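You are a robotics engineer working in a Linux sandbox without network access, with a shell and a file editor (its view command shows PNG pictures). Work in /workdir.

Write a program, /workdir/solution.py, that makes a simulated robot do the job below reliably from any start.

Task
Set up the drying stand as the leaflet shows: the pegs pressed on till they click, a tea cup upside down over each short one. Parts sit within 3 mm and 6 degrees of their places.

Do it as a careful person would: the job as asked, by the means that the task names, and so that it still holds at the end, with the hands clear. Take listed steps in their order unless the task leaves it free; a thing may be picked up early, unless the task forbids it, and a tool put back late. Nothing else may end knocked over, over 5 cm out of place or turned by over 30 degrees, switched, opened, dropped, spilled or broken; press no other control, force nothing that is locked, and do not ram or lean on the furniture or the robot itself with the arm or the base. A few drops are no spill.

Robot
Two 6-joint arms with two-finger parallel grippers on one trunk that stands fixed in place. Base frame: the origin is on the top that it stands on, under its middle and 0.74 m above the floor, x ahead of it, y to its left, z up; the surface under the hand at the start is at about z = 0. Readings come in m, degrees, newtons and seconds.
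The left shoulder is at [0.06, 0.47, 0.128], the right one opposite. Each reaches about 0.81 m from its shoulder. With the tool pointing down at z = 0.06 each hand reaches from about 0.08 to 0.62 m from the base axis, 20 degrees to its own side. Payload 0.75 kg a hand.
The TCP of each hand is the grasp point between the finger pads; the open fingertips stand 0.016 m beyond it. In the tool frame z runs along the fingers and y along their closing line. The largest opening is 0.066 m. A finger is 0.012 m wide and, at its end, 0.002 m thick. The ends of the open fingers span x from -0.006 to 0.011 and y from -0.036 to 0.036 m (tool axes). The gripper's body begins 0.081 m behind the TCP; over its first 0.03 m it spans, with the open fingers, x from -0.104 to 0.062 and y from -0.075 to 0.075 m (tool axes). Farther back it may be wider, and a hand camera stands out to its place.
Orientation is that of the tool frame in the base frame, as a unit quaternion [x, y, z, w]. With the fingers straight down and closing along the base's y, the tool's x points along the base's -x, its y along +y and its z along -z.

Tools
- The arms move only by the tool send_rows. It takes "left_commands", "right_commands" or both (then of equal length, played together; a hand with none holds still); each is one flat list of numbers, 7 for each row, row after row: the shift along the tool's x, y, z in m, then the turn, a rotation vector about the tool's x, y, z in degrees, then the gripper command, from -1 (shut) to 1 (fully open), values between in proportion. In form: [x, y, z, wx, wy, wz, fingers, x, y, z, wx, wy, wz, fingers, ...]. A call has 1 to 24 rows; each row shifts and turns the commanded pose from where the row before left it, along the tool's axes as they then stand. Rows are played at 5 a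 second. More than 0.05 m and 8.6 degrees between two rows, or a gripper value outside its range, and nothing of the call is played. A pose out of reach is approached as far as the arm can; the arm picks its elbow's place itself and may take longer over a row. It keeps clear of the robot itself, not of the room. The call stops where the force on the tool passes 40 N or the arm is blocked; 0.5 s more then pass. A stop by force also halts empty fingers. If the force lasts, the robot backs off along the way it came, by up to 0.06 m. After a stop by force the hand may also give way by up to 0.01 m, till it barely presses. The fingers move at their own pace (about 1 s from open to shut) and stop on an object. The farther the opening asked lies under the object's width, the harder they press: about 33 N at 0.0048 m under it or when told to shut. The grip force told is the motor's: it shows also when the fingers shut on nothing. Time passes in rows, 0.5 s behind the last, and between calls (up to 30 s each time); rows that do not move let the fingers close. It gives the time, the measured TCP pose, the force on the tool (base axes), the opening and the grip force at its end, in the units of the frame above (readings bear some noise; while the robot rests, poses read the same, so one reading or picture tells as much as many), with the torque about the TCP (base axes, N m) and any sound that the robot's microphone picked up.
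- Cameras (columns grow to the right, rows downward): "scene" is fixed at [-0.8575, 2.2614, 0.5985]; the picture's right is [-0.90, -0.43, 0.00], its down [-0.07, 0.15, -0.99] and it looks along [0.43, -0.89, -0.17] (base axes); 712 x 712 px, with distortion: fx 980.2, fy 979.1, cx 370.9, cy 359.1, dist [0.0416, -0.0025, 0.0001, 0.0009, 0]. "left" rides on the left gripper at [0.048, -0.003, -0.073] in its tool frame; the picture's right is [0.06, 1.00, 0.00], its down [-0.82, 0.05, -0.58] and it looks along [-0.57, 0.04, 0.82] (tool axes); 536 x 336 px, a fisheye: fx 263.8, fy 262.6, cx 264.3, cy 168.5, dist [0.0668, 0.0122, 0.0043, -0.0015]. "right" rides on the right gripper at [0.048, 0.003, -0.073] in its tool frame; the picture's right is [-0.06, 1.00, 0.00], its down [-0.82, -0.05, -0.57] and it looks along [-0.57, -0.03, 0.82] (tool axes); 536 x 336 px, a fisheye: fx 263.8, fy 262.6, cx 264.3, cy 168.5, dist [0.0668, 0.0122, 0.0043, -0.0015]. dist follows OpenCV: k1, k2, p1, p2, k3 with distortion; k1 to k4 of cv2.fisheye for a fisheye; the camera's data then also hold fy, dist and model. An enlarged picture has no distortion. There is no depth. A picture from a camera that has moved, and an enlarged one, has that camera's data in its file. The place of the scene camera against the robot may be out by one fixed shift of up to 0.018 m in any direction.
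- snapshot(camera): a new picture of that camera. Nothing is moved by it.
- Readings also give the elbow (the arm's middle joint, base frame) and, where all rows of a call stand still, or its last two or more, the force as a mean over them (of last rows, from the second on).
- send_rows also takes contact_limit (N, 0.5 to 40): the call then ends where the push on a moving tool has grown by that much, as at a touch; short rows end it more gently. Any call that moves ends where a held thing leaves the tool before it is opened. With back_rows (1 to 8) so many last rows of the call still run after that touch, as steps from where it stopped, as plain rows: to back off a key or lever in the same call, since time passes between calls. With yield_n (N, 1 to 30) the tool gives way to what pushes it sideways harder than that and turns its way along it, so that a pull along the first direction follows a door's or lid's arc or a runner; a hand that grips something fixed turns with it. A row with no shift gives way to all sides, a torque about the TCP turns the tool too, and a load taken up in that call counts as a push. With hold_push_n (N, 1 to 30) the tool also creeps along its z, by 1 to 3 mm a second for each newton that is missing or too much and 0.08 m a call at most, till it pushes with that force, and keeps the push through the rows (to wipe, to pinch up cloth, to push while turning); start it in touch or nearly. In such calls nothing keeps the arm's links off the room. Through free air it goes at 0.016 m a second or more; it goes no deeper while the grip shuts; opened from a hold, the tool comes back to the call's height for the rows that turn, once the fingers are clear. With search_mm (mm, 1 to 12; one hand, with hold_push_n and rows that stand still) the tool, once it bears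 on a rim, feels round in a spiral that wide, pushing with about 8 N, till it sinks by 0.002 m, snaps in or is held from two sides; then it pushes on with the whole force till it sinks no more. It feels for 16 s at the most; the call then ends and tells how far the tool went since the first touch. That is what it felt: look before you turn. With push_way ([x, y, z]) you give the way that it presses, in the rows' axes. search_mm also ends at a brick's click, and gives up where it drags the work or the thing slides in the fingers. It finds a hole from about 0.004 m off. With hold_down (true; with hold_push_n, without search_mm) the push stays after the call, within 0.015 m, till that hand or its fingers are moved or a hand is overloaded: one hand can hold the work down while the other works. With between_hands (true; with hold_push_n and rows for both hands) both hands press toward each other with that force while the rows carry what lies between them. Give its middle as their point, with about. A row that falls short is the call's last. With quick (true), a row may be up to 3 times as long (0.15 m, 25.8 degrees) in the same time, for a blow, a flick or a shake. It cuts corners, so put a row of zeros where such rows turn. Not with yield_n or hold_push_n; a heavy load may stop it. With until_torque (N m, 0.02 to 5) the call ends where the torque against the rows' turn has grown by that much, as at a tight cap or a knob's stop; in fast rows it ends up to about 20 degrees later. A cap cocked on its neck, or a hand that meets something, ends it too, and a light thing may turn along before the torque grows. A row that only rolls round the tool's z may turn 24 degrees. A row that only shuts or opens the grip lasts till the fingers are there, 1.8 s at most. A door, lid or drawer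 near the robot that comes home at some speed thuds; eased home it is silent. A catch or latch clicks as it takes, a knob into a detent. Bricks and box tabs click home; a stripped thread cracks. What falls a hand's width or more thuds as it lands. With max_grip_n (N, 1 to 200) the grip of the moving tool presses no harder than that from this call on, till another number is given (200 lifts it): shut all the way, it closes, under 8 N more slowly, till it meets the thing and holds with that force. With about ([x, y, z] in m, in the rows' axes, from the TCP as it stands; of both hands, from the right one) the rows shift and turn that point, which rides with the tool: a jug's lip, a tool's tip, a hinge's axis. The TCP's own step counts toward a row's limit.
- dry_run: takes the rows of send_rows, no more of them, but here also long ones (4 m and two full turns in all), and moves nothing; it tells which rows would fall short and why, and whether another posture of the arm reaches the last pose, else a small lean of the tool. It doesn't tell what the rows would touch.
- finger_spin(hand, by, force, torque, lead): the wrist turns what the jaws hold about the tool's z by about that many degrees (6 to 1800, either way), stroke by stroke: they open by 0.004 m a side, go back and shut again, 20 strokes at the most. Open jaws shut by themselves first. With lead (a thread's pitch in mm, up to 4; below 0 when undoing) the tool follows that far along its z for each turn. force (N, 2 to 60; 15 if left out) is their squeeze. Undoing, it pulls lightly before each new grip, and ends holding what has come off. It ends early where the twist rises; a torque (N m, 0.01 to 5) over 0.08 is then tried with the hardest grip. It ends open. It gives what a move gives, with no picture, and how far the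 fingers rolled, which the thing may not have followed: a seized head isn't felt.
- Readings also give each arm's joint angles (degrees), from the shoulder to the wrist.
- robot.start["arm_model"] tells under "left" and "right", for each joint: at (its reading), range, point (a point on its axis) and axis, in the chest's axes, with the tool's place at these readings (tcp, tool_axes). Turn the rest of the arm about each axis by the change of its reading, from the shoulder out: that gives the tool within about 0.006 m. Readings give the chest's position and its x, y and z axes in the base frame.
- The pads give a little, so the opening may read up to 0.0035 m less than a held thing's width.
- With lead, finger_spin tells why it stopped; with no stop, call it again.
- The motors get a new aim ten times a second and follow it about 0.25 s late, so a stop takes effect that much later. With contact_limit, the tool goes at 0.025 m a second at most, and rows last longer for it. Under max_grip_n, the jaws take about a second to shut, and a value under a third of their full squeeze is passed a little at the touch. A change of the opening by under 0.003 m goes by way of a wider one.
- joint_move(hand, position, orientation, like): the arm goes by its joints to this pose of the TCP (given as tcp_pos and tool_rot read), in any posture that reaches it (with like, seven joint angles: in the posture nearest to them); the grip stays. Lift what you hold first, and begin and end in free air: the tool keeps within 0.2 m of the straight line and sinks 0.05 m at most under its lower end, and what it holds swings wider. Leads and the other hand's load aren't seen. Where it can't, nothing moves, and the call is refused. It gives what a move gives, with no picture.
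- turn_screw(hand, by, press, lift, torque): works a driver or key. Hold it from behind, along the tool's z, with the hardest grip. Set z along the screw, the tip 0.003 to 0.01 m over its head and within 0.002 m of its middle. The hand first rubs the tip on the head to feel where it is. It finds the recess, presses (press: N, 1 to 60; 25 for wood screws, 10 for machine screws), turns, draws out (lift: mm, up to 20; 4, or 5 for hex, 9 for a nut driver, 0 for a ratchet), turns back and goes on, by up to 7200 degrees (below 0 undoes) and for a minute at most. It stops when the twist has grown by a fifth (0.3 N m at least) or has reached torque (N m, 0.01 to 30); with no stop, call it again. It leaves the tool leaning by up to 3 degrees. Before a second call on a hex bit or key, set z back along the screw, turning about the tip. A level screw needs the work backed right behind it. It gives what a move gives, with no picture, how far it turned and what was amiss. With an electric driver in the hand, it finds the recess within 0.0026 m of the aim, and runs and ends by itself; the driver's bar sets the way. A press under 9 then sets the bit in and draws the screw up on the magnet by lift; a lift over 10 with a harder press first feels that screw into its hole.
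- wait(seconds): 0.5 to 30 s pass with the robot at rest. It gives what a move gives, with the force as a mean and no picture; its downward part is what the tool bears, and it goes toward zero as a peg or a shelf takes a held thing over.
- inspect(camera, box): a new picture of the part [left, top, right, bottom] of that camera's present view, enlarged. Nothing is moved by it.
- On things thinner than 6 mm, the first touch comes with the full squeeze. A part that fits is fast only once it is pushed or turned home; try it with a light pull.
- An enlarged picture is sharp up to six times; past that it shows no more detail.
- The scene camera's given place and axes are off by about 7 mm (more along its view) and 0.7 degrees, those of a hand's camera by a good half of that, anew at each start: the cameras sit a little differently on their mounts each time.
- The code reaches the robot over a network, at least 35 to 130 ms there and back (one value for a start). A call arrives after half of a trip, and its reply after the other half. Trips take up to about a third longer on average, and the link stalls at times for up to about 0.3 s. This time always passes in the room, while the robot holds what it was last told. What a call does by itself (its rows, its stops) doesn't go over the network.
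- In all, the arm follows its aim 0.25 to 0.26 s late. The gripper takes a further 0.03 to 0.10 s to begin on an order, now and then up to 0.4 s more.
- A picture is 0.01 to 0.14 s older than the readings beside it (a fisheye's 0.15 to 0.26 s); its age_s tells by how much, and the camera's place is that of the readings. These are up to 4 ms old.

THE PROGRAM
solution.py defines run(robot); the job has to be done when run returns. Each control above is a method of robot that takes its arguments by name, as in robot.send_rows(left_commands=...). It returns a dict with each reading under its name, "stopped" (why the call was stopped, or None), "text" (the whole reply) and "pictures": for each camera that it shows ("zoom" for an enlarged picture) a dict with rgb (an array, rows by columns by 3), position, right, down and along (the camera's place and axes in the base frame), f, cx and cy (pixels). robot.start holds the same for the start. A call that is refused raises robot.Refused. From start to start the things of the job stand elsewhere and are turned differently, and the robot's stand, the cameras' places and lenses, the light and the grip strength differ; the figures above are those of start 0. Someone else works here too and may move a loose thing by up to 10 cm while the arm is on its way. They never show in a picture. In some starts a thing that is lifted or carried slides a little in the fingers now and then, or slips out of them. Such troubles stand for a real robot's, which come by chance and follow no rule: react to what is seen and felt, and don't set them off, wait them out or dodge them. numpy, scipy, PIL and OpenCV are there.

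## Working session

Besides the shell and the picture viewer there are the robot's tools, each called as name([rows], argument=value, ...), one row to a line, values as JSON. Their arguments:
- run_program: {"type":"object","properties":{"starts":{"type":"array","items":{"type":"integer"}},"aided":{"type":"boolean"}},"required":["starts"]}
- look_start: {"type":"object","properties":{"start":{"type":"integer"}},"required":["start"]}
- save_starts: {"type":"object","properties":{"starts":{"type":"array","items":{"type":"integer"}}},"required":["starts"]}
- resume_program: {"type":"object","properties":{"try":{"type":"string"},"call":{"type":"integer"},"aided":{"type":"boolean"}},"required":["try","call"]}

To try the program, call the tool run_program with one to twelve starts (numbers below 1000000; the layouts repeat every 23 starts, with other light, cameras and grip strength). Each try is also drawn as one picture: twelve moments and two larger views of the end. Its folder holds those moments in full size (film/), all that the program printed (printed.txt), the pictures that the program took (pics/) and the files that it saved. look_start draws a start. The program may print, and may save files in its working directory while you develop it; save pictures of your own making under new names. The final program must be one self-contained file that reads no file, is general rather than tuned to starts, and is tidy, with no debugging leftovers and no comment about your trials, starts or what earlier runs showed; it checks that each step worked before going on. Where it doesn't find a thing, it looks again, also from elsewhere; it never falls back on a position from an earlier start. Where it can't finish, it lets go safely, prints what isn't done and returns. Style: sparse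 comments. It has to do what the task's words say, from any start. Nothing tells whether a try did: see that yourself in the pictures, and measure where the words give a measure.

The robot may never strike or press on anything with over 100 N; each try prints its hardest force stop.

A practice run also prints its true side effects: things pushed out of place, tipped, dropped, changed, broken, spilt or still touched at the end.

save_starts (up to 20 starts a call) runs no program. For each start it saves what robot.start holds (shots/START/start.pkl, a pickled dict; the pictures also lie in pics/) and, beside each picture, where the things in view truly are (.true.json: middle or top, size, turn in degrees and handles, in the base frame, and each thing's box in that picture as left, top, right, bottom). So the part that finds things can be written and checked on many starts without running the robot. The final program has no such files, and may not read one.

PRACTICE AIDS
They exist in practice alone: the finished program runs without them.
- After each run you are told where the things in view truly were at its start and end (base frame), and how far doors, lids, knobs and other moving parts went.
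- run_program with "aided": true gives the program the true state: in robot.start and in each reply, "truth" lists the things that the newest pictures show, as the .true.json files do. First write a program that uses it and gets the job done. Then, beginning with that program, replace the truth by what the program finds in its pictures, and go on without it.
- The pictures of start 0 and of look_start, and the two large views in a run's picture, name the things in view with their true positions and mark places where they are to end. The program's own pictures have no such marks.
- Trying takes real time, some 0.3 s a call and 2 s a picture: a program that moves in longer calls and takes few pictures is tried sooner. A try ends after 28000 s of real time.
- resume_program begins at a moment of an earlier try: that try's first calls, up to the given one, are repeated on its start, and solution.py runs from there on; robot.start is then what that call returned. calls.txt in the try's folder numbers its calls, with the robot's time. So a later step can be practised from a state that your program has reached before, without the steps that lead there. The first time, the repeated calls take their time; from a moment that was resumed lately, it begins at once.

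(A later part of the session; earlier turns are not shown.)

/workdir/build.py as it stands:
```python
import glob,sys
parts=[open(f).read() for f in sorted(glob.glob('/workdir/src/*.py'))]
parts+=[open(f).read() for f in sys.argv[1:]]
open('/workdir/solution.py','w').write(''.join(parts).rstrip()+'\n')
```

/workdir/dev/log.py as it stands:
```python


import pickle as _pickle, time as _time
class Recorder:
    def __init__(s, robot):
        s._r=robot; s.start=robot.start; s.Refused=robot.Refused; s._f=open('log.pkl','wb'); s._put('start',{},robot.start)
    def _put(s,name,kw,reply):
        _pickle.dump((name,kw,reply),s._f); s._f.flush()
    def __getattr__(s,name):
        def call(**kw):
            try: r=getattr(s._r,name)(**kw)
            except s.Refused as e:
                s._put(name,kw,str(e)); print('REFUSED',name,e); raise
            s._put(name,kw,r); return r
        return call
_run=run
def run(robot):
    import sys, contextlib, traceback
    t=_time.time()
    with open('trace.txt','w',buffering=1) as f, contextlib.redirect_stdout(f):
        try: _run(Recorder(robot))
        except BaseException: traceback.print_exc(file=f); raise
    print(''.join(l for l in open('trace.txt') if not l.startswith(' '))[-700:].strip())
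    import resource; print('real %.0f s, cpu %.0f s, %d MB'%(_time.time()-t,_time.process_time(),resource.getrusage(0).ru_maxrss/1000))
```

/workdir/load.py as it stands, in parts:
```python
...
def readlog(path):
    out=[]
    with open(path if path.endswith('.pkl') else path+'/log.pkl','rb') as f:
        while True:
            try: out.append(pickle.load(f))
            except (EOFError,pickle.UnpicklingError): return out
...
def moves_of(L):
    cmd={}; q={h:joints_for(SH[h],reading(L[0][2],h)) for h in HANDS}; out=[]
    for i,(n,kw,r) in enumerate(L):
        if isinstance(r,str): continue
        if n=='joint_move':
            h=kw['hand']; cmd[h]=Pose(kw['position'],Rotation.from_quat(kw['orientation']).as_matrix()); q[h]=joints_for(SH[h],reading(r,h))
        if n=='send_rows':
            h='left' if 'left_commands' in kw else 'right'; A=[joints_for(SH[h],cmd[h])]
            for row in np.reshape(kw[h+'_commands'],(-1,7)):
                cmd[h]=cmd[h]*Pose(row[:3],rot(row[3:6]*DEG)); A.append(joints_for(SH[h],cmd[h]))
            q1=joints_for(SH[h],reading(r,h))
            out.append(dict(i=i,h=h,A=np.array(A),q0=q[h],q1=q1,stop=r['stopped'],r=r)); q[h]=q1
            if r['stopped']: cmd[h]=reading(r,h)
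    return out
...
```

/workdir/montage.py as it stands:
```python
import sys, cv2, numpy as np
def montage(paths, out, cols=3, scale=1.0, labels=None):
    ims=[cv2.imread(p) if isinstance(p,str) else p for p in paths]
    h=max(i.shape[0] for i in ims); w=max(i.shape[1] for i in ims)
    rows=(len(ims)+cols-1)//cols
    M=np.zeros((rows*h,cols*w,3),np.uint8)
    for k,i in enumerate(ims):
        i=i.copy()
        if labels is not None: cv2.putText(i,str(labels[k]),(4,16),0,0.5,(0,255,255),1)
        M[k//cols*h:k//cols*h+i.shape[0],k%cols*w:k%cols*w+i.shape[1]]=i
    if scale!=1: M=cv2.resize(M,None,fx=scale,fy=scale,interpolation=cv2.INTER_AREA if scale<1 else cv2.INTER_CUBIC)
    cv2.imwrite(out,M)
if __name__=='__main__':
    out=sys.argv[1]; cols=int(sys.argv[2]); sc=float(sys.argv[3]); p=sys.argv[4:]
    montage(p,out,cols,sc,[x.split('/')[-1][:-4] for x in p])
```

View /workdir/tmp/m119.png

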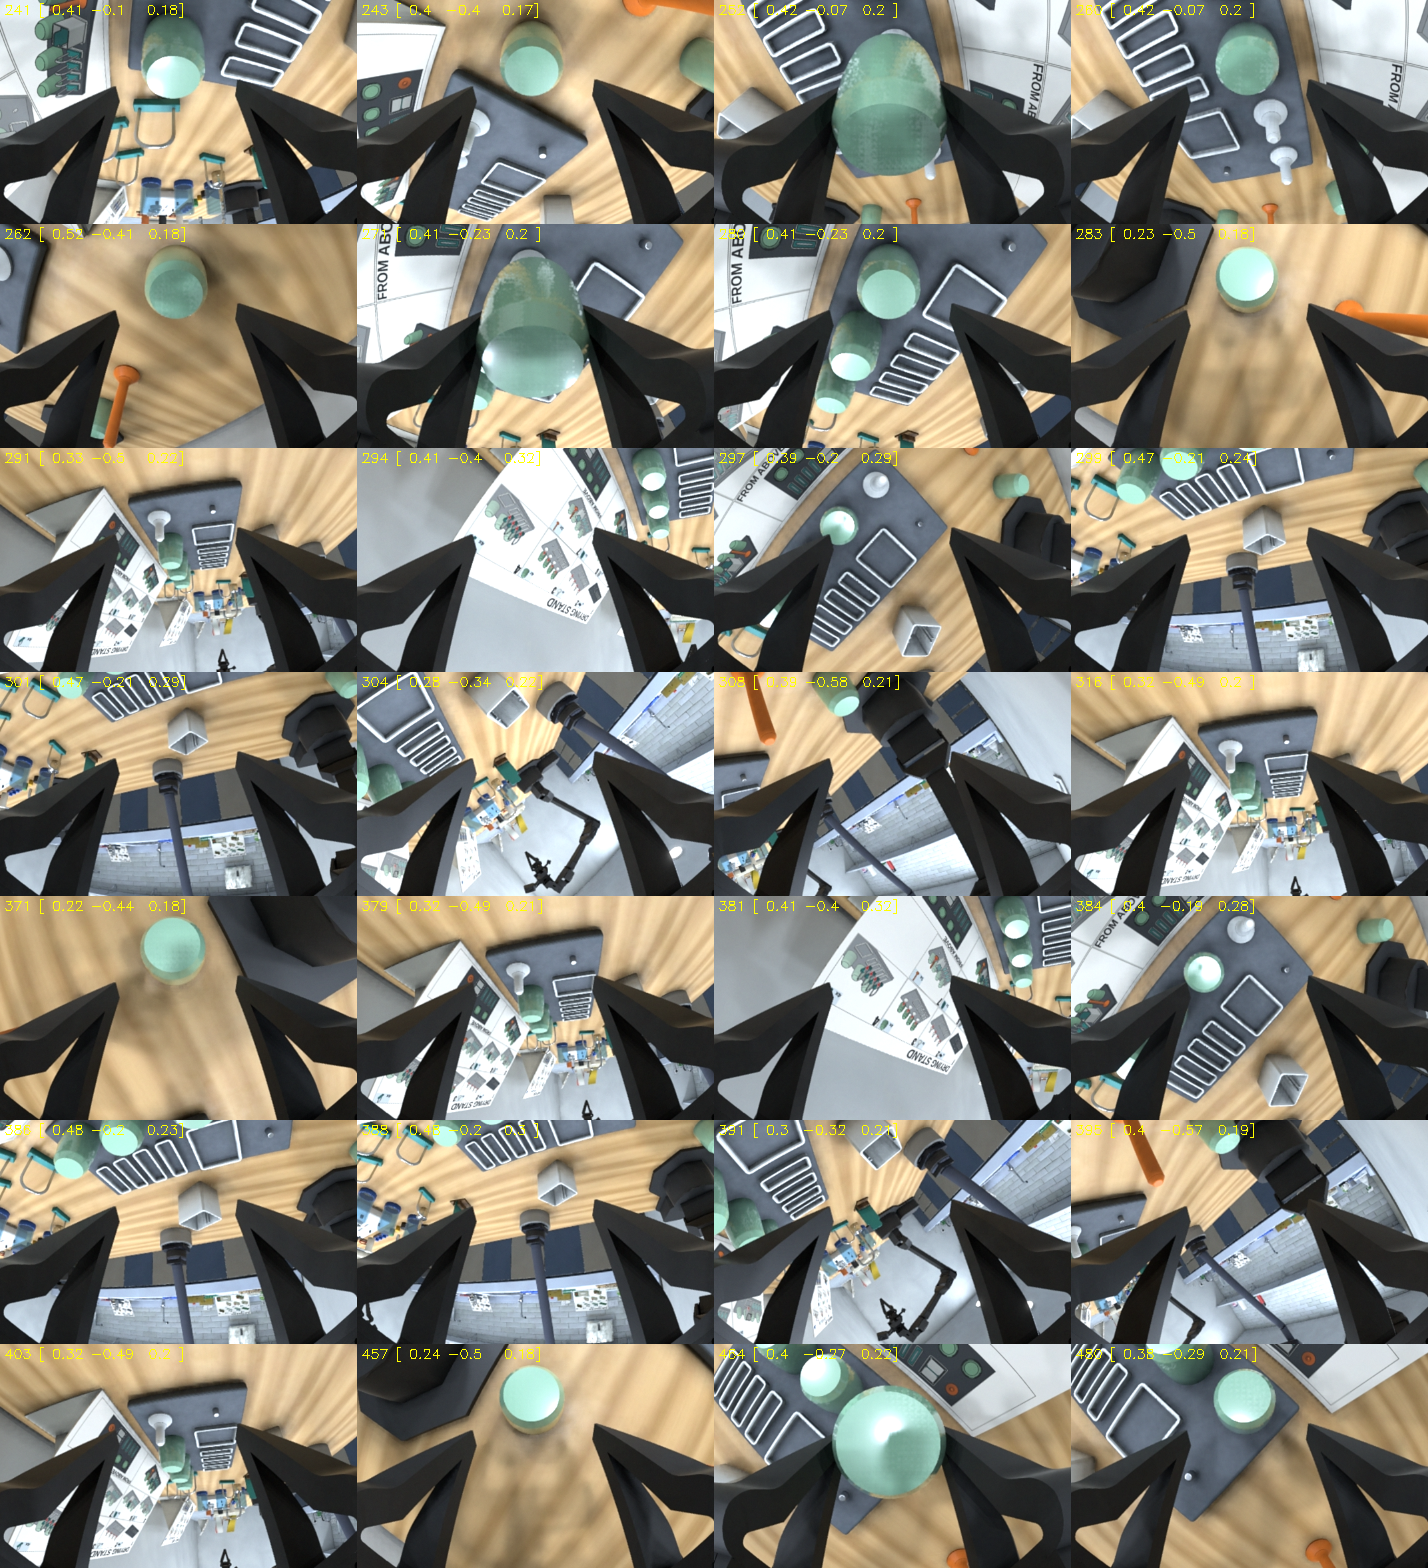

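```bash
cd /workdir; python build.py dev/trace.py dev/log.py; cat > t62.py <<'EOF'
from load import *
import re, collections
C=collections.Counter(); ex={}
for d in sorted(glob.glob('runs/01[5-9]_start*')+glob.glob('runs/020_start*')):
    if not os.path.exists(d+'/log.pkl'): continue
    L=readlog(d)
    for i,(n,kw,r) in enumerate(L):
        if isinstance(r,str): C['REF '+r[:60]]+=1; continue
        if n in('send_rows','joint_move'):
            for line in r['text'].split('\n'):
                k=re.sub(r'-?[\d.]+','#',line)[:110]
                C[k]+=1; ex.setdefault(k,(d,i,line[:400]))
for k,c in C.most_common(): print(c,k,'|',ex.get(k) if c<3000 else '')
EOF
time python t62.py 2>&1 | tail -40
```

```text
23989 time_s: # | 
23989 left_tcp_pos: [#, #, #] | 
23989 left_tool_rot: [#, #, #, #] | 
23989 left_contact_force: [#, #, #] | 
23989 left_wrist_torque: [#, #, #] | 
23989 left_grip_width: # | 
23989 left_gripper_force: # | 
23989 left_joint angles: [#, #, #, #, #, #, #] | 
23989 left_elbow: [#, #, #] | 
23989 right_tcp_pos: [#, #, #] | 
23989 right_tool_rot: [#, #, #, #] | 
23989 right_contact_force: [#, #, #] | 
23989 right_wrist_torque: [#, #, #] | 
23989 right_grip_width: # | 
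23989 right_gripper_force: # | 
23989 right_joint angles: [#, #, #, #, #, #, #] | 
23989 right_elbow: [#, #, #] | 
23989 chest position: [#, #, #] | 
23989 chest axes: [[#, #, #], [#, #, #], [#, #, #]] | 
16705 right joints allow a turn about the tool's z of: [#, #] | 
9820 left_mean force: [#, #, #] | 
9820 right_mean force: [#, #, #] | 
7136 left joints allow a turn about the tool's z of: [#, #] | 
455 stops so far: #, the hardest at # N | ('runs/017_start92', 111, 'stops so far: 1, the hardest at 40 N')
331 heard: snap | ('runs/015_start47', 90, 'heard: snap')
11 stopped in row # (right hand): the held thing left the tool; the commanded pose is now the measured one | ('runs/015_start47', 157, 'stopped in row 3 (right hand): the held thing left the tool; the commanded pose is now the measured one')
2 heard: thud | ('runs/016_start80', 147, 'heard: thud')
1 right hand out of reach, approached as far as the arm can: row # (row #: the arm would meet the robot's body;  | ('runs/016_start73', 245, "right hand out of reach, approached as far as the arm can: row 5 (row 5: the arm would meet the robot's body; short by 0.005 m and 0.0 degrees)")
1 the right upper arm leant on something, up to # N | ('runs/016_start78', 139, 'the right upper arm leant on something, up to 19 N')
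1 stopped in row # (right hand): the force on the tool passed its limit at # N (the readings are from after the  | ('runs/017_start92', 111, 'stopped in row 3 (right hand): the force on the tool passed its limit at 40 N (the readings are from after the stop); the commanded pose is now the measured one')
1 heard: pop | ('runs/017_start92', 113, 'heard: pop')
real	0m11.874s
user	0m6.597s
sys	0m3.509s
```

run_program(starts=[119,128])

```text
start 119: the program ran to its end; ended at 2401 s after 1115 calls; force stops 2, the hardest at 42 N; side effects: none; picture: runs/022_start119/film.png
truly, at the start (base frame, m): 
truly, at the end (base frame, m): stone slab middle [0.35, -0.139, 0.016], turned -90.0 degrees; small tea cup middle [0.397, -0.022, 0.05], turned 178.0 degrees; saucer hoop middle [0.307, -0.119, 0.058], turned 90.0 degrees; small tea cup middle [0.398, -0.257, 0.05], turned 30.0 degrees; saucer hoop middle [0.307, -0.083, 0.058], turned -90.0 degrees; small tea cup middle [0.398, -0.099, 0.05], turned -108.0 degrees; saucer hoop middle [0.307, -0.046, 0.058], turned -90.0 degrees; small tea cup middle [0.397, -0.177, 0.05], turned -3.0 degrees; saucer hoop middle [0.456, 0.163, 0.038], turned -22.0 degrees; spoon holder middle [0.308, -0.185, 0.055], turned 89.0 degrees; teal divider middle [0.307, -0.185, 0.068], turned -1.0 degrees; tall flask peg middle [0.308, -0.26, 0.075], turned -18.0 degrees; clear housing middle [0.288, 0.395, 0.049], turned 90.0 degrees; clear housing middle [0.383, 0.395, 0.049], turned 90.0 degrees; clear housing middle [0.193, 0.395, 0.049], turned 90.0 degrees; swan neck spout middle [0.236, 0.31, 0.078], turned 0.0 degrees
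ooking again: the right arm was stopped: stopped in row 6 (right hand): the force on the tool passed its limit at 42 N (the readings are from after the stop); the commanded pose is now the measured one
MISSED hoop [-0.1 -0.2  4.9 -0.4  0.9  0.7] 
MISSED hoop [ 1.2  1.   5.   0.3 -0.4  0.2] 
Looking again: there is no way to take the hoop
Looking again: there is no way to take the hoop
Looking again: there is no way to take the hoop
Looking again: there is no way to take the hoop
Looking again: there is no way to take the hoop
Looking again: there is no way to take the hoop
Looking again: there is no way to take the hoop
MISSED tall peg [ 1.9  0.9 11.5  0.4 -0.9  0.1] 
Not in place: 1 x hoop
real 3511 s, cpu 273 s, 251 MB

start 128: the program ran to its end; ended at 923 s after 491 calls; force stops 0; side effects: none; picture: runs/022_start128/film.png
truly, at the start (base frame, m): 
truly, at the end (base frame, m): stone slab middle [0.379, -0.2, 0.016], turned -89.0 degrees; small tea cup middle [0.425, -0.159, 0.05], turned -148.0 degrees; saucer hoop middle [0.334, -0.109, 0.058], turned 92.0 degrees; small tea cup middle [0.428, -0.315, 0.05], turned -93.0 degrees; saucer hoop middle [0.336, -0.181, 0.058], turned -89.0 degrees; small tea cup middle [0.428, -0.237, 0.05], turned 125.0 degrees; saucer hoop middle [0.333, -0.073, 0.058], turned 92.0 degrees; small tea cup middle [0.424, -0.081, 0.05], turned -104.0 degrees; saucer hoop middle [0.336, -0.145, 0.058], turned 91.0 degrees; spoon holder middle [0.338, -0.247, 0.055], turned -88.0 degrees; teal divider middle [0.338, -0.247, 0.068], turned 2.0 degrees; tall flask peg middle [0.34, -0.323, 0.075], turned 24.0 degrees; clear housing middle [0.338, 0.345, 0.049], turned 90.0 degrees; yellow drain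 cap middle [0.238, 0.495, 0.011], turned -90.0 degrees; clear housing middle [0.433, 0.345, 0.049], turned 90.0 degrees; swan neck spout middle [0.286, 0.26, 0.078], turned 0.0 degrees
MISSED short peg [ 2.3  0.6 12.   0.5 -0.4  0.4] 
MISSED short peg [-1.2 -0.8 11.8  0.1  0.   0.2] 
MISSED short peg [-1.2  0.2 11.8 -0.1  0.2 -0.1] 
MISSED short peg [ 1.8 -0.5 11.9  0.2 -0.7 -0.3] 
MISSED short peg [ 0.2  0.1 11.8  0.  -0.4  0.2] 
Looking again: the cup is no longer where it was
MISSED hoop [ 0.3 -0.8  5.  -0.4 -0.   0.2] 
MISSED hoop [ 1.1 -0.3  6.3 -0.4  0.   0.1] 
MISSED hoop [-0.5 -1.3  5.8 -0.4  0.2  0.4] 
The drying stand is set up.
real 1617 s, cpu 88 s, 208 MB
```

```bash
cd /workdir; grep -n -E "^[A-Za-z]| PLAN| GIVE UP|SURVEY" runs/022_start119/trace.txt | cut -c1-260 | head -90; cat > t63.py <<'EOF'
from load import *
L=readlog(sys.argv[1])
for i,(n,kw,r) in enumerate(L):
    if isinstance(r,str): print(i,'REF',r); continue
    if n in('send_rows','joint_move'):
        for line in r['text'].split('\n'):
            if any(k in line for k in ('reach','leant','stopped','thud','short')): print(i,r['time_s'],line[:330], r['right_tcp_pos'])
print(sorted(L[5][2].keys()))
EOF
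python t63.py runs/022_start119
```

```text
32: SURVEY [('cup', None, 0.38, -0.367), ('cup', None, 0.484, -0.438), ('cup', None, 0.214, -0.477), ('cup', None, 0.258, -0.378), ('tall ', None, 0.326, -0.471), ('hoop', None, 0.267, 0.215), ('hoop', None, 0.405, 0.068), ('hoop', None, 0.445, 0.223), ('hoop'
33: PLAN short peg right cost 0.2 lean 12 turn 0 [0.172 0.067 0.   ] tilt 0 -> 0 [ 0.401 -0.036  0.02 ] 0 77.1
53: PLAN short peg right cost 0.0 lean 0 turn 0 [ 0.186 -0.029  0.   ] tilt 0 -> 1 [ 0.4   -0.114  0.02 ] 0 179.7
73: PLAN short peg right cost 0.3 lean -15 turn 0 [0.111 0.005 0.   ] tilt 0 -> 2 [ 0.398 -0.192  0.02 ] 0 210.2
91: PLAN short peg right cost 0.0 lean 0 turn 0 [ 0.165 -0.263  0.   ] tilt 0 -> 3 [ 0.397 -0.27   0.02 ] 0 240.6
109: PLAN cup right cost 0.2 lean 12 turn 0 [ 0.258 -0.378 -0.   ] tilt 0 -> 0 [ 0.401 -0.036  0.02 ] 0 270.4
132: PLAN cup right cost 0.0 lean 0 turn 0 [ 0.38  -0.367 -0.   ] tilt 0 -> 1 [ 0.4   -0.114  0.02 ] 0 301.9
153: PLAN cup right cost 0.0 lean 0 turn 0 [ 0.484 -0.438 -0.   ] tilt 0 -> 2 [ 0.398 -0.192  0.02 ] 0 334.7
175: PLAN cup right cost 1.9 lean 0 turn 0 [ 0.214 -0.477 -0.   ] tilt 0 -> 3 [ 0.397 -0.27   0.02 ] 0 373.0
183: GIVE UP 384.0 [ 0.227 -0.474  0.078] 0.0654 time_s: 384.0 left_tcp_pos: [0.2968, 0.451, 0.3124] left_tool_rot: [-0.004, 1.0, 0.0, 0.006] left_contact_force: [0.7, 0.2, -0.4] left_wrist_torque: [-0.04, 0.02, -0.05] left_grip_width: 0.0659 left_gripper_forc
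185:Looking again: the fingers met something at the cup
272: SURVEY [('cup', 1, 0.4, -0.113), ('cup', 2, 0.398, -0.191), ('cup', None, 0.215, -0.477), ('cup', 0, 0.401, -0.036), ('tall ', None, 0.327, -0.471), ('hoop', None, 0.267, 0.215), ('hoop', None, 0.405, 0.068), ('hoop', None, 0.445, 0.222), ('hoop', None, 0
273: PLAN cup right cost 2.4 lean -28 turn 0 [ 0.215 -0.477 -0.   ] tilt 0 -> 3 [ 0.397 -0.27   0.02 ] 0 522.7
276: GIVE UP 542.2 [ 0.451 -0.276  0.04 ] 0.0654 time_s: 542.2 left_tcp_pos: [0.2949, 0.4588, 0.313] left_tool_rot: [-0.017, 0.999, 0.041, -0.004] left_contact_force: [4.6, -1.0, 1.0] left_mean force: [3.89, -0.85, 1.81] left_wrist_torque: [-0.01, 0.1, -0.01] 
278:Looking again: the cup is no longer where it was
281:Looking again: the right arm was stopped: stopped in row 3 (right hand): the force on the tool passed its limit at 40 N (the readings are from after the stop); the commanded pose is now the measured one
367: SURVEY [('cup', 1, 0.398, -0.104), ('cup', None, 0.399, -0.185), ('cup', None, 0.215, -0.478), ('cup', 0, 0.398, -0.027), ('tall ', None, 0.326, -0.471), ('hoop', None, 0.268, 0.215), ('hoop', None, 0.405, 0.068), ('hoop', None, 0.446, 0.222), ('divid', N
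368: PLAN cup right cost 0.0 lean 0 turn 0 [ 0.399 -0.185  0.019] tilt 0 -> 2 [ 0.397 -0.182  0.02 ] 0 626.9
389: PLAN cup right cost 2.3 lean 12 turn 0 [ 0.215 -0.478 -0.   ] tilt 0 -> 3 [ 0.397 -0.26   0.02 ] 0 720.7
396: GIVE UP 736.0 [ 0.225 -0.476  0.066] 0.0661 time_s: 736.0 left_tcp_pos: [0.2936, 0.4591, 0.3135] left_tool_rot: [-0.017, 0.999, 0.043, -0.003] left_contact_force: [2.4, 0.3, 0.9] left_wrist_torque: [0.01, 0.03, 0.0] left_grip_width: 0.0659 left_gripper_fo
398:Looking again: the fingers met something at the cup
485: SURVEY [('cup', 1, 0.399, -0.103), ('cup', 2, 0.397, -0.182), ('cup', None, 0.215, -0.477), ('cup', 0, 0.398, -0.027), ('tall ', None, 0.327, -0.471), ('hoop', None, 0.268, 0.215), ('hoop', None, 0.406, 0.068), ('hoop', None, 0.446, 0.222), ('divid', None
486: PLAN cup right cost 2.0 lean -28 turn 0 [ 0.215 -0.477 -0.   ] tilt 0 -> 3 [ 0.397 -0.26   0.02 ] 0 874.5
489: GIVE UP 887.8 [ 0.378 -0.529  0.099] 0.0661 time_s: 887.8 left_tcp_pos: [0.2938, 0.4587, 0.31] left_tool_rot: [-0.016, 0.999, 0.044, -0.006] left_contact_force: [5.5, -0.4, 2.1] left_mean force: [4.76, -0.46, 2.32] left_wrist_torque: [-0.01, 0.1, -0.02] l
491:Looking again: the cup is no longer where it was
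494:Looking again: the right arm was stopped: stopped in row 6 (right hand): the force on the tool passed its limit at 42 N (the readings are from after the stop); the commanded pose is now the measured one
580: SURVEY [('cup', 1, 0.398, -0.104), ('cup', 2, 0.396, -0.182), ('cup', None, 0.215, -0.478), ('cup', 0, 0.398, -0.027), ('tall ', None, 0.326, -0.471), ('hoop', None, 0.268, 0.214), ('hoop', None, 0.405, 0.068), ('hoop', None, 0.446, 0.222), ('divid', None
581: PLAN cup right cost 2.1 lean -28 turn 0 [ 0.215 -0.478 -0.   ] tilt 0 -> 3 [ 0.397 -0.26   0.02 ] 0 975.0
608: PLAN hoop left cost 4.9 lean -28 turn 90 [ 0.268  0.214 -0.   ] tilt 0 -> 0 [ 0.308 -0.123  0.02 ] 0 1019.6
630:MISSED hoop [-0.1 -0.2  4.9 -0.4  0.9  0.7] 
645: PLAN hoop left cost 2.4 lean -15 turn 0 [ 0.405  0.068 -0.   ] tilt 0 -> None [0.16 0.02 0.  ] 0 1113.5
662: PLAN hoop right cost 0.0 lean 0 turn 90 [ 0.16  0.02 -0.  ] tilt 0 -> 1 [ 0.308 -0.087  0.02 ] 0 1069.0
684:MISSED hoop [ 1.2  1.   5.   0.3 -0.4  0.2] 
699: PLAN hoop left cost 10.1 lean 55 turn 0 [ 0.446  0.222 -0.   ] tilt 0 -> None [0.16 0.02 0.  ] 0 1164.5
721: PLAN hoop right cost 0.0 lean 0 turn 90 [ 0.158  0.022 -0.   ] tilt 0 -> 2 [ 0.308 -0.051  0.02 ] 0 1221.5
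746:Looking again: there is no way to take the hoop
832: SURVEY [('cup', 1, 0.398, -0.104), ('cup', 2, 0.396, -0.182), ('cup', 3, 0.395, -0.261), ('cup', 0, 0.398, -0.027), ('tall ', None, 0.326, -0.471), ('hoop', 0, 0.308, -0.121), ('hoop', 1, 0.306, -0.087), ('hoop', 2, 0.308, -0.05), ('divid', None, 0.18, 0.
833:Looking again: there is no way to take the hoop
919: SURVEY [('cup', 1, 0.398, -0.104), ('cup', 2, 0.396, -0.182), ('cup', 3, 0.395, -0.262), ('cup', 0, 0.398, -0.027), ('tall ', None, 0.326, -0.471), ('hoop', 0, 0.308, -0.121), ('hoop', 1, 0.306, -0.087), ('hoop', 2, 0.307, -0.05), ('divid', None, 0.18, 0.
920:Looking again: there is no way to take the hoop
1006: SURVEY [('cup', 1, 0.398, -0.104), ('cup', 2, 0.396, -0.182), ('cup', 3, 0.395, -0.262), ('cup', 0, 0.398, -0.027), ('tall ', None, 0.326, -0.471), ('hoop', 0, 0.308, -0.121), ('hoop', 1, 0.306, -0.087), ('hoop', 2, 0.307, -0.05), ('divid', None, 0.18, 0
1007:Looking again: there is no way to take the hoop
1093: SURVEY [('cup', 1, 0.398, -0.104), ('cup', 2, 0.396, -0.182), ('cup', None, 0.395, -0.262), ('cup', 0, 0.398, -0.027), ('tall ', None, 0.326, -0.471), ('hoop', 0, 0.309, -0.121), ('hoop', 1, 0.306, -0.088), ('hoop', 2, 0.307, -0.051), ('divid', None, 0.1
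1094: PLAN cup right cost 0.0 lean 0 turn 0 [ 0.395 -0.262  0.019] tilt 1 -> 3 [ 0.397 -0.26   0.02 ] 0 1764.6
1120:Looking again: there is no way to take the hoop
1206: SURVEY [('cup', 1, 0.398, -0.104), ('cup', 2, 0.396, -0.182), ('cup', 3, 0.397, -0.262), ('cup', 0, 0.398, -0.027), ('tall ', None, 0.326, -0.471), ('hoop', 0, 0.308, -0.122), ('hoop', 1, 0.306, -0.088), ('hoop', 2, 0.307, -0.05), ('divid', None, 0.18, 0
1207:Looking again: there is no way to take the hoop
1293: SURVEY [('cup', 1, 0.398, -0.104), ('cup', 2, 0.396, -0.182), ('cup', 3, 0.397, -0.262), ('cup', 0, 0.398, -0.027), ('tall ', None, 0.326, -0.471), ('hoop', 0, 0.309, -0.122), ('hoop', 1, 0.306, -0.088), ('hoop', 2, 0.307, -0.05), ('divid', None, 0.18, 0
1294:Looking again: there is no way to take the hoop
1380: SURVEY [('cup', 1, 0.398, -0.104), ('cup', 2, 0.396, -0.182), ('cup', 3, 0.397, -0.262), ('cup', 0, 0.398, -0.027), ('tall ', None, 0.326, -0.471), ('hoop', 0, 0.309, -0.122), ('hoop', 1, 0.306, -0.088), ('hoop', 2, 0.307, -0.05), ('divid', None, 0.18, 0
1381: PLAN spoon holder right cost 0.1 lean 0 turn 0 [ 0.178 -0.13   0.   ] tilt 0 -> 0 [ 0.307 -0.189  0.02 ] 0 2181.8
1406: PLAN divider right cost 5.1 lean 35 turn 90 [0.18  0.164 0.006] tilt 0 -> 0 [ 0.307 -0.189  0.023] 0 2270.4
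1439: PLAN tall peg right cost 0.0 lean 0 turn 0 [ 0.326 -0.471 -0.001] tilt 0 -> 0 [ 0.307 -0.265  0.02 ] 0 2313.3
1460:MISSED tall peg [ 1.9  0.9 11.5  0.4 -0.9  0.1] 
1494:Not in place: 1 x hoop
178 381.9 right hand out of reach, approached as far as the arm can: row 3 (row 3: the arm would meet the robot's body; short by 0.019 m and 0.0 degrees) [0.2155, -0.4697, 0.0799]
187 398.2 right hand out of reach, approached as far as the arm can: row 16 (row 16: joint 5 at its end (1 is at the shoulder); short by 0.007 m and 3.0 degrees) [0.3958, -0.2142, 0.3326]
190 400.8 right hand out of reach, approached as far as the arm can: row 2 (row 2: joint 5 at its end (1 is at the shoulder); short by 0.025 m and 2.0 degrees) [0.4096, -0.2071, 0.3143]
192 401.8 right hand out of reach, approached as far as the arm can: row 1 (row 1: joint 5 at its end (1 is at the shoulder); short by 0.014 m and 6.0 degrees) [0.4101, -0.2082, 0.3147]
195 403.7 right hand out of reach, approached as far as the arm can: row 1 (row 1: joint 5 at its end (1 is at the shoulder); short by 0.007 m and 2.0 degrees) [0.4136, -0.2114, 0.3177]
196 404.9 right hand out of reach, approached as far as the arm can: row 2 (row 2: joint 5 at its end (1 is at the shoulder); short by 0.008 m and 3.0 degrees) [0.398, -0.2198, 0.3132]
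198 406.7 right hand out of reach, approached as far as the arm can: row 5 (row 5: joint 5 at its end (1 is at the shoulder); short by 0.025 m and 7.0 degrees) [0.3964, -0.1299, 0.3153]
202 417.1 right hand out of reach, approached as far as the arm can: row 16 (row 16: joint 5 at its end (1 is at the shoulder); short by 0.007 m and 4.0 degrees) [0.4734, -0.2343, 0.2088]
206 428.8 right hand out of reach, approached as far as the arm can: row 11 (row 11: joint 5 at its end (1 is at the shoulder); short by 0.006 m and 4.0 degrees) [0.4774, -0.2824, 0.2077]
208 434.2 right hand out of reach, approached as far as the arm can: row 23 (row 23: joint 6 at its end (1 is at the shoulder); short by 0.001 m and 4.0 degrees) [0.4138, -0.2565, 0.2599]
209 435.0 right hand out of reach, approached as far as the arm can: row 1 (row 1: joint 6 at its end (1 is at the shoulder); short by 0.001 m and 5.0 degrees) [0.4133, -0.2549, 0.2599]
210 438.8 right hand out of reach, approached as far as the arm can: row 16 (row 16: joint 5 at its end (1 is at the shoulder); short by 0.009 m and 6.0 degrees) [0.5245, -0.2716, 0.2328]
212 442.3 right hand out of reach, approached as far as the arm can: row 13 (row 13: joint 6 at its end (1 is at the shoulder); short by 0.004 m and 2.0 degrees) [0.4971, -0.3935, 0.2479]
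213 443.1 right hand out of reach, approached as far as the arm can: row 1 (row 1: joint 6 at its end (1 is at the shoulder); short by 0.007 m and 7.0 degrees) [0.4967, -0.3937, 0.2476]
218 459.4 right hand out of reach, approached as far as the arm can: row 16 (row 16: joint 5 at its end (1 is at the shoulder); short by 0.011 m and 1.0 degrees) [0.5199, -0.3749, 0.3008]
219 460.2 right hand out of reach, approached as far as the arm can: row 1 (row 1: joint 5 at its end (1 is at the shoulder); short by 0.011 m and 6.0 degrees) [0.5265, -0.3725, 0.303]
221 461.6 right hand out of reach, approached as far as the arm can: row 3 (row 3: joint 5 at its end (1 is at the shoulder); short by 0.009 m and 8.0 degrees) [0.5258, -0.3879, 0.2903]
222 462.6 right hand out of reach, approached as far as the arm can: row 2 (row 2: joint 6 at its end (1 is at the shoulder); short by 0.005 m and 6.0 degrees) [0.5219, -0.3799, 0.29]
223 463.8 right hand out of reach, approached as far as the arm can: row 3 (row 3: joint 5 at its end (1 is at the shoulder); short by 0.011 m and 7.0 degrees) [0.5338, -0.3816, 0.2961]
225 465.3 right hand out of reach, approached as far as the arm can: row 3 (row 3: joint 5, 6 at its end (1 is at the shoulder); short by 0.006 m and 4.0 degrees) [0.524, -0.3874, 0.2927]
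226 466.1 right hand out of reach, approached as far as the arm can: row 1 (row 1: joint 5, 6 at its end (1 is at the shoulder); short by 0.007 m and 6.0 degrees) [0.524, -0.3876, 0.293]
227 466.9 right hand out of reach, approached as far as the arm can: row 1 (row 1: joint 6 at its end (1 is at the shoulder); short by 0.009 m and 0.0 degrees) [0.5227, -0.3876, 0.2867]
229 467.9 right hand out of reach, approached as far as the arm can: row 1 (row 1: joint 6 at its end (1 is at the shoulder); short by 0.008 m and 5.0 degrees) [0.518, -0.3875, 0.2985]
252 520.1 right hand out of reach, approached as far as the arm can: row 15 (row 15: the arm is stretched; short by 0.006 m and 2.0 degrees) [0.5908, -0.3727, 0.2167]
254 537.7 right hand out of reach, approached as far as the arm can: row 24 (row 24: the arm is stretched; short by 0.022 m and 3.0 degrees) [0.551, -0.2782, 0.2429]
255 538.6 right hand out of reach, approached as far as the arm can: row 1 (row 1: the arm is stretched; short by 0.006 m and 3.0 degrees) [0.5525, -0.2802, 0.2472]
259 544.2 right hand out of reach, approached as far as the arm can: row 2 (row 2: joint 6 at its end (1 is at the shoulder); short by 0.033 m and 7.0 degrees) [0.444, -0.3034, 0.0416]
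260 545.0 right hand out of reach, approached as far as the arm can: row 1 (row 1: joint 6 at its end (1 is at the shoulder); short by 0.001 m and 6.0 degrees) [0.4433, -0.3034, 0.0415]
261 545.9 right hand out of reach, approached as far as the arm can: row 1 (row 1: joint 6 at its end (1 is at the shoulder); short by 0.03 m and 7.0 degrees) [0.4417, -0.3029, 0.0402]
264 549.3 right hand out of reach, approached as far as the arm can: row 3 (row 3: joint 6 at its end (1 is at the shoulder); short by 0.003 m and 2.0 degrees) [0.4717, -0.2723, 0.0224]
268 558.3 stopped in row 3 (right hand): the force on the tool passed its limit at 40 N (the readings are from after the stop); the commanded pose is now the measured one [0.3512, -0.1482, 0.0576]
340 735.0 right hand out of reach, approached as far as the arm can: row 4 (row 4: the arm would meet the robot's body; short by 0.015 m and 0.0 degrees) [0.2168, -0.4671, 0.0679]
349 755.0 right hand out of reach, approached as far as the arm can: row 17 (row 17: joint 5 at its end (1 is at the shoulder); short by 0.009 m and 3.0 degrees) [0.3873, -0.2011, 0.3141]
352 757.2 right hand out of reach, approached as far as the arm can: row 1 (row 1: joint 5 at its end (1 is at the shoulder); short by 0.014 m and 2.0 degrees) [0.401, -0.186, 0.3069]
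355 759.3 right hand out of reach, approached as far as the arm can: row 1 (row 1: joint 5 at its end (1 is at the shoulder); short by 0.007 m and 3.0 degrees) [0.4043, -0.1897, 0.3021]
358 761.8 right hand out of reach, approached as far as the arm can: row 3 (row 3: joint 5 at its end (1 is at the shoulder); short by 0.008 m and 2.0 degrees) [0.4257, -0.1932, 0.3186]
359 763.2 right hand out of reach, approached as far as the arm can: row 4 (row 4: joint 5 at its end (1 is at the shoulder); short by 0.007 m and 4.0 degrees) [0.3827, -0.2056, 0.3191]
361 765.2 right hand out of reach, approached as far as the arm can: row 6 (row 6: joint 5 at its end (1 is at the shoulder); short by 0.023 m and 8.0 degrees) [0.3769, -0.1018, 0.3132]
365 775.5 right hand out of reach, approached as far as the arm can: row 16 (row 16: joint 5 at its end (1 is at the shoulder); short by 0.009 m and 6.0 degrees) [0.4751, -0.1798, 0.2212]
369 790.1 right hand out of reach, approached as far as the arm can: row 23 (row 23: the arm is stretched; short by 0.011 m and 7.0 degrees) [0.4789, -0.1653, 0.2281]
370 790.9 right hand out of reach, approached as far as the arm can: row 1 (row 1: joint 5 at its end (1 is at the shoulder); short by 0.006 m and 3.0 degrees) [0.479, -0.1706, 0.2245]
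372 794.2 right hand out of reach, approached as far as the arm can: row 13 (row 13: joint 6 at its end (1 is at the shoulder); short by 0.006 m and 7.0 degrees) [0.436, -0.2155, 0.2494]
373 795.0 right hand out of reach, approached as far as the arm can: row 1 (row 1: joint 6 at its end (1 is at the shoulder); short by 0.003 m and 6.0 degrees) [0.4347, -0.2166, 0.2489]
374 797.5 right hand out of reach, approached as far as the arm can: row 9 (row 9: joint 5 at its end (1 is at the shoulder); short by 0.005 m and 3.0 degrees) [0.4884, -0.2064, 0.2466]
376 799.9 right hand out of reach, approached as far as the arm can: row 8 (row 8: joint 6 at its end (1 is at the shoulder); short by 0.007 m and 6.0 degrees) [0.5037, -0.2569, 0.2574]
377 800.7 right hand out of reach, approached as far as the arm can: row 1 (row 1: joint 6 at its end (1 is at the shoulder); short by 0.005 m and 7.0 degrees) [0.504, -0.2575, 0.2567]
378 802.7 right hand out of reach, approached as far as the arm can: row 6 (row 6: the arm is stretched; short by 0.004 m and 7.0 degrees) [0.5098, -0.257, 0.2719]
381 805.5 right hand out of reach, approached as far as the arm can: row 5 (row 5: joint 5, 6 at its end (1 is at the shoulder); short by 0.004 m and 4.0 degrees) [0.5112, -0.2737, 0.2739]
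382 806.3 right hand out of reach, approached as far as the arm can: row 1 (row 1: joint 5, 6 at its end (1 is at the shoulder); short by 0.001 m and 8.0 degrees) [0.5109, -0.2739, 0.2729]
383 807.1 right hand out of reach, approached as far as the arm can: row 1 (row 1: joint 5, 6 at its end (1 is at the shoulder); short by 0.007 m and 5.0 degrees) [0.5111, -0.2738, 0.2731]
386 809.9 right hand out of reach, approached as far as the arm can: row 2 (row 2: joint 6 at its end (1 is at the shoulder); short by 0.009 m and 7.0 degrees) [0.5075, -0.2768, 0.2783]
387 810.7 right hand out of reach, approached as far as the arm can: row 1 (row 1: joint 6 at its end (1 is at the shoulder); short by 0.006 m and 8.0 degrees) [0.5087, -0.2752, 0.2742]
388 812.8 right hand out of reach, approached as far as the arm can: row 7 (row 7: joint 5 at its end (1 is at the shoulder); short by 0.006 m and 4.0 degrees) [0.5282, -0.3461, 0.2674]
391 815.3 right hand out of reach, approached as far as the arm can: row 3 (row 3: joint 5 at its end (1 is at the shoulder); short by 0.016 m and 8.0 degrees) [0.5069, -0.3324, 0.2823]
418 884.6 right hand out of reach, approached as far as the arm can: row 19 (row 19: joint 5 at its end (1 is at the shoulder); short by 0.005 m and 3.0 degrees) [0.3833, -0.5524, 0.2633]
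423 894.3 right hand out of reach, approached as far as the arm can: row 3 (row 3: joint 5 at its end (1 is at the shoulder); short by 0.004 m and 1.0 degrees) [0.4702, -0.3637, 0.2022]
426 900.2 right hand out of reach, approached as far as the arm can: row 11 (row 11: joint 5 at its end (1 is at the shoulder); short by 0.023 m and 7.0 degrees) [0.4487, -0.4698, 0.0991]
429 904.9 stopped in row 6 (right hand): the force on the tool passed its limit at 42 N (the readings are from after the stop); the commanded pose is now the measured one [0.4605, -0.4399, 0.0263]
['chest axes', 'chest position', 'left_contact_force', 'left_elbow', 'left_grip_width', 'left_gripper_force', 'left_joint angles', 'left_tcp_pos', 'left_tool_rot', 'left_wrist_torque', 'pictures', "right joints allow a turn about the tool's z of", 'right_contact_force', 'right_elbow', 'right_grip_width', 'right_gripper_force', 'right_joint angles', 'right_tcp_pos', 'right_tool_rot', 'right_wrist_torque', 'stopped', 'text', 'time_s']
```

```bash
cd /workdir; grep -n "SURVEY" runs/022_start119/trace.txt | sed -n '1p;3p;6p' | cut -c1-700; sed -n '695,747p' runs/022_start119/trace.txt | cut -c1-200; sed -n 60,100p load.py; python - <<'EOF'
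from load import *
L=readlog('runs/016_start78')
for i in range(136,142):
    n,kw,r=L[i]; print(i,n,r['time_s'],r['right_tcp_pos'],r['right_joint angles'],r['right_elbow'],[l for l in r['text'].split('\n') if 'leant' in l])
L=readlog('runs/016_start73')
for i in range(243,249):
    n,kw,r=L[i]; print(i,n,r['time_s'],r['right_tcp_pos'],r['right_joint angles'],r['right_elbow'],[l for l in r['text'].split('\n') if 'reach' in l])
EOF
```

```text
32: SURVEY [('cup', None, 0.38, -0.367), ('cup', None, 0.484, -0.438), ('cup', None, 0.214, -0.477), ('cup', None, 0.258, -0.378), ('tall ', None, 0.326, -0.471), ('hoop', None, 0.267, 0.215), ('hoop', None, 0.405, 0.068), ('hoop', None, 0.445, 0.223), ('hoop', None, 0.475, 0.126), ('divid', None, 0.179, 0.165), ('spoon', None, 0.178, -0.13), ('short', None, 0.186, -0.029), ('short', None, 0.165, -0.263), ('short', None, 0.172, 0.067), ('short', None, 0.111, 0.005)]
367: SURVEY [('cup', 1, 0.398, -0.104), ('cup', None, 0.399, -0.185), ('cup', None, 0.215, -0.478), ('cup', 0, 0.398, -0.027), ('tall ', None, 0.326, -0.471), ('hoop', None, 0.268, 0.215), ('hoop', None, 0.405, 0.068), ('hoop', None, 0.446, 0.222), ('divid', None, 0.18, 0.164), ('spoon', None, 0.178, -0.13), ('short', 1, 0.398, -0.104), ('short', 3, 0.397, -0.26), ('short', 0, 0.398, -0.026), ('short', 2, 0.397, -0.182), ('hoop', None, 0.459, 0.158)]
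832: SURVEY [('cup', 1, 0.398, -0.104), ('cup', 2, 0.396, -0.182), ('cup', 3, 0.395, -0.261), ('cup', 0, 0.398, -0.027), ('tall ', None, 0.326, -0.471), ('hoop', 0, 0.308, -0.121), ('hoop', 1, 0.306, -0.087), ('hoop', 2, 0.308, -0.05), ('divid', None, 0.18, 0.164), ('spoon', None, 0.178, -0.13), ('short', 1, 0.398, -0.104), ('short', 3, 0.397, -0.26), ('short', 0, 0.398, -0.026), ('short', 2, 0.397, -0.182), ('hoop', None, 0.459, 0.158)]
 fingers 0.066 -> 0.0658
 refit hoop 1 1 [-0.8  0.7  0.1 -0.   0.  -2.6] 0.56 140
 slab marks 145 of 77 [-0.2 -0.1  0.2  0.   0.  -0.1]
  slab error [0.3 0.1] True
 PLAN hoop left cost 10.1 lean 55 turn 0 [ 0.446  0.222 -0.   ] tilt 0 -> None [0.16 0.02 0.  ] 0 1164.5
  travel right [-1.1  2.7  2.6  0.4 -0.8 -0.2] 1221.5
  travel left [ 1.8  1.1 -1.8 -0.2 -0.1  0.1] 1228.6
 refit hoop None 1 [-0.6  0.2 -0.  -0.   0.  -0.6] 0.87 52
 refit hoop None 1 [0. 0. 0. 0. 0. 0.] 0.00 8
   align [ 0.4 -0.9 -0.  -0.  -0.1  0. ] -1.7 N 
 fingers 0.000 -> 0.0037
  travel left [-0.3  1.7  1.8  0.1  0.7  0. ] 1249.0
 inhand [ 0.1  0.3  0.1 -0.5 -0.   0.1] [(39/45)] 0.0037
   align [ 0.  -1.   8.3 -0.8 -0.  -0.3] -0.7 N 
   align [ 1.2 -0.5  4.7 -0.6 -0.4 -0.4] -3.9 N 
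   align [ 1.2 -1.4  4.1 -0.7 -0.4  0.1] -3.6 N 
   align [-0.2 -1.   3.8 -0.1 -0.3  0.3] -3.6 N 
   align [-1.1  0.1  4.5 -0.4 -0.1 -0.3] -3.7 N 
   align [ 0.2 -1.9  3.5 -0.8 -0.4 -0.1] -4.2 N 
   align [ 2.  -0.9  2.8 -0.6 -0.4  0.2] -4.3 N 
   align [ 0.3 -0.   2.9  0.  -0.3  0.4] -3.8 N 
   lower [ 0.3 -0.   2.9  0.  -0.3  0.4] -3.8 N 
   lower [-0.2  0.3  3.1 -0.1 -0.2  0.1] -0.1 N 
   lower [-0.7  1.2 -0.2  0.3  0.   0.1] -0.2 N 
 fingers 0.027 -> 0.0267
 refit hoop None 1 [-2.4  1.7 -0.   0.  -0.  -0.5] 0.89 56
 PLAN hoop right cost 0.0 lean 0 turn 90 [ 0.158  0.022 -0.   ] tilt 0 -> 2 [ 0.308 -0.051  0.02 ] 0 1221.5
  travel left [ 1.2  1.2  1.5  0.6 -0.2  0.3] 1274.5
  travel right [ 0.6 -0.2 -6.6 -0.7 -0.3  0.5] 1282.1
 refit hoop None 1 [ 0.6  0.6 -0.   0.   0.   0. ] 0.94 140
 refit divider None 1 [-0.1 -0.7 -0.   0.   0.  -4.6] 0.76 148
 refit spoon holder None 1 [0. 0. 0. 0. 0. 0.] 0.00 0
   align [ 3.3 -1.4 -2.6 -0.6 -0.3 -0.1] -2.4 N 
   align [ 1.  -1.  -4.1 -0.6 -0.3 -0.4] -3.2 N 
   align [-0.7 -0.4 -4.9 -0.6 -0.3 -0.1] -4.2 N 
 fingers 0.000 -> 0.0493
  travel right [ 1.5 -0.7  1.   0.3 -0.4  0.1] 1296.5
 inhand [ 0.1 -0.2 -0.1  0.1  0.  -0.1] [(77/115 77/115 77/115 77/115 37/88 76/116 76/115 76/115)] 0.0493
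 slab marks 91 of 39 [ 0.1 -0.2  0.2  0.1  0.1 -0.1]
  slab error [0.1 0. ] True
   align [ 2.1  0.1  8.   0.7 -0.4 -0.7] -0.3 N 
   align [ 0.7  0.4  5.5  0.4 -0.3 -0. ] -2.8 N 
   align [ 0.6  0.8  4.   0.5 -0.4  0.2] -3.5 N 
   lower [ 0.6  0.8 10.7  0.5 -0.4  0.2] -3.5 N 
   lower [-0.5 -0.4  3.  -0.2  0.   0.2] 0.5 N 
   lower [-0.2  0.3 -0.5 -0.2  0.   0.2] 0.5 N 
 entered [-0.2  0.3 -0.2 -0.2  0.   0.2] 
 fingers 0.066 -> 0.0657
 refit hoop 2 1 [ 0.5  0.6  0.2 -0.   0.   2.7] 0.53 140
 slab marks 137 of 62 [-0.  -0.2  0.2  0.   0.  -0. ]
  slab error [ 0.1 -0. ] True
Looking again: there is no way to take the hoop
  travel right [ 0.5  0.5  2.7  0.2 -1.  -0.6] 1322.5
    for h in HANDS: arms[h].kinematics.set(c[h])
    pics=[(kw['camera'],r['pictures'][kw['camera']]) for n,kw,r in L if n=='snapshot']
    Q=np.array([arms[h].kinematics.joints_of(p) for h,p in pics]); out=[]
    for name,kind,pose,h,q,opening in readlog(d+'/rec.pkl'):
        i=np.abs(Q-q).sum(1).argmin(); out.append((name,KN[kind],Pose(*pose),HandView(pics[i][1],gains[h],h,arms[h].kinematics,q,opening)))
    return out,Pose(*c['slab'])
def overlay(v,kind,pose,gain=1.3):
    im=np.clip(bgr(v)*gain,0,255).astype(np.uint8); tc=v.pose.inv()*pose
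    return dots(im,v.lens(tc(outline(kind.pieces,tc,60)[0])),r=0.7)
def load_fits(d):
    """single-view fits of a run with their views"""
    L=readlog(d); arms={h:Arm(Stub(L[0][2]),h) for h in HANDS}; c=pickle.load(open(d+'/state.pkl','rb'))
    for h in HANDS: arms[h].kinematics.set(c[h])
    pics=[(kw['camera'],r['pictures'][kw['camera']]) for n,kw,r in L if n=='snapshot']
    Q=np.array([arms[h].kinematics.joints_of(p) for h,p in pics]); out=[]
    for material,pieces,prior,pose,tally,h,q,opening in readlog(d+'/rec.pkl'):
        i=np.abs(Q-q).sum(1).argmin()
        out.append(dict(material=material,pieces=pieces,prior=Pose(*prior),pose=Pose(*pose),tally=tally[0],pic=i,view=lambda i=i,h=h,q=q,o=opening:HandView(pics[i][1],c['gains'][h],h,arms[h].kinematics,q,o)))
    return out,c
def draw_fit(f,scale=1,gain=1.3,which=('prior','pose')):
    v=f['view'](); im=cv2.resize(np.clip(bgr(v)*gain,0,255).astype(np.uint8),None,fx=scale,fy=scale,interpolation=cv2.INTER_CUBIC)
    for k,col in zip(which[::-1],((0,0,255),(255,0,0))):
        tc=v.pose.inv()*f[k]; dots(im,(v.lens(tc(outline(f['pieces'],tc,70)[0]))+0.5)*scale-0.5,col,r=0.9)
    return im
136 send_rows 312.1 [0.2932, -0.4792, 0.2621] [-3.5, -22.9, 0.0, 106.4, 1.4, 97.4, -6.3] [-0.0027, -0.4657, 0.4279] []Traceback (most recent call last):
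  File "<stdin>", line 4, in <module>
KeyError: 'time_s'
```

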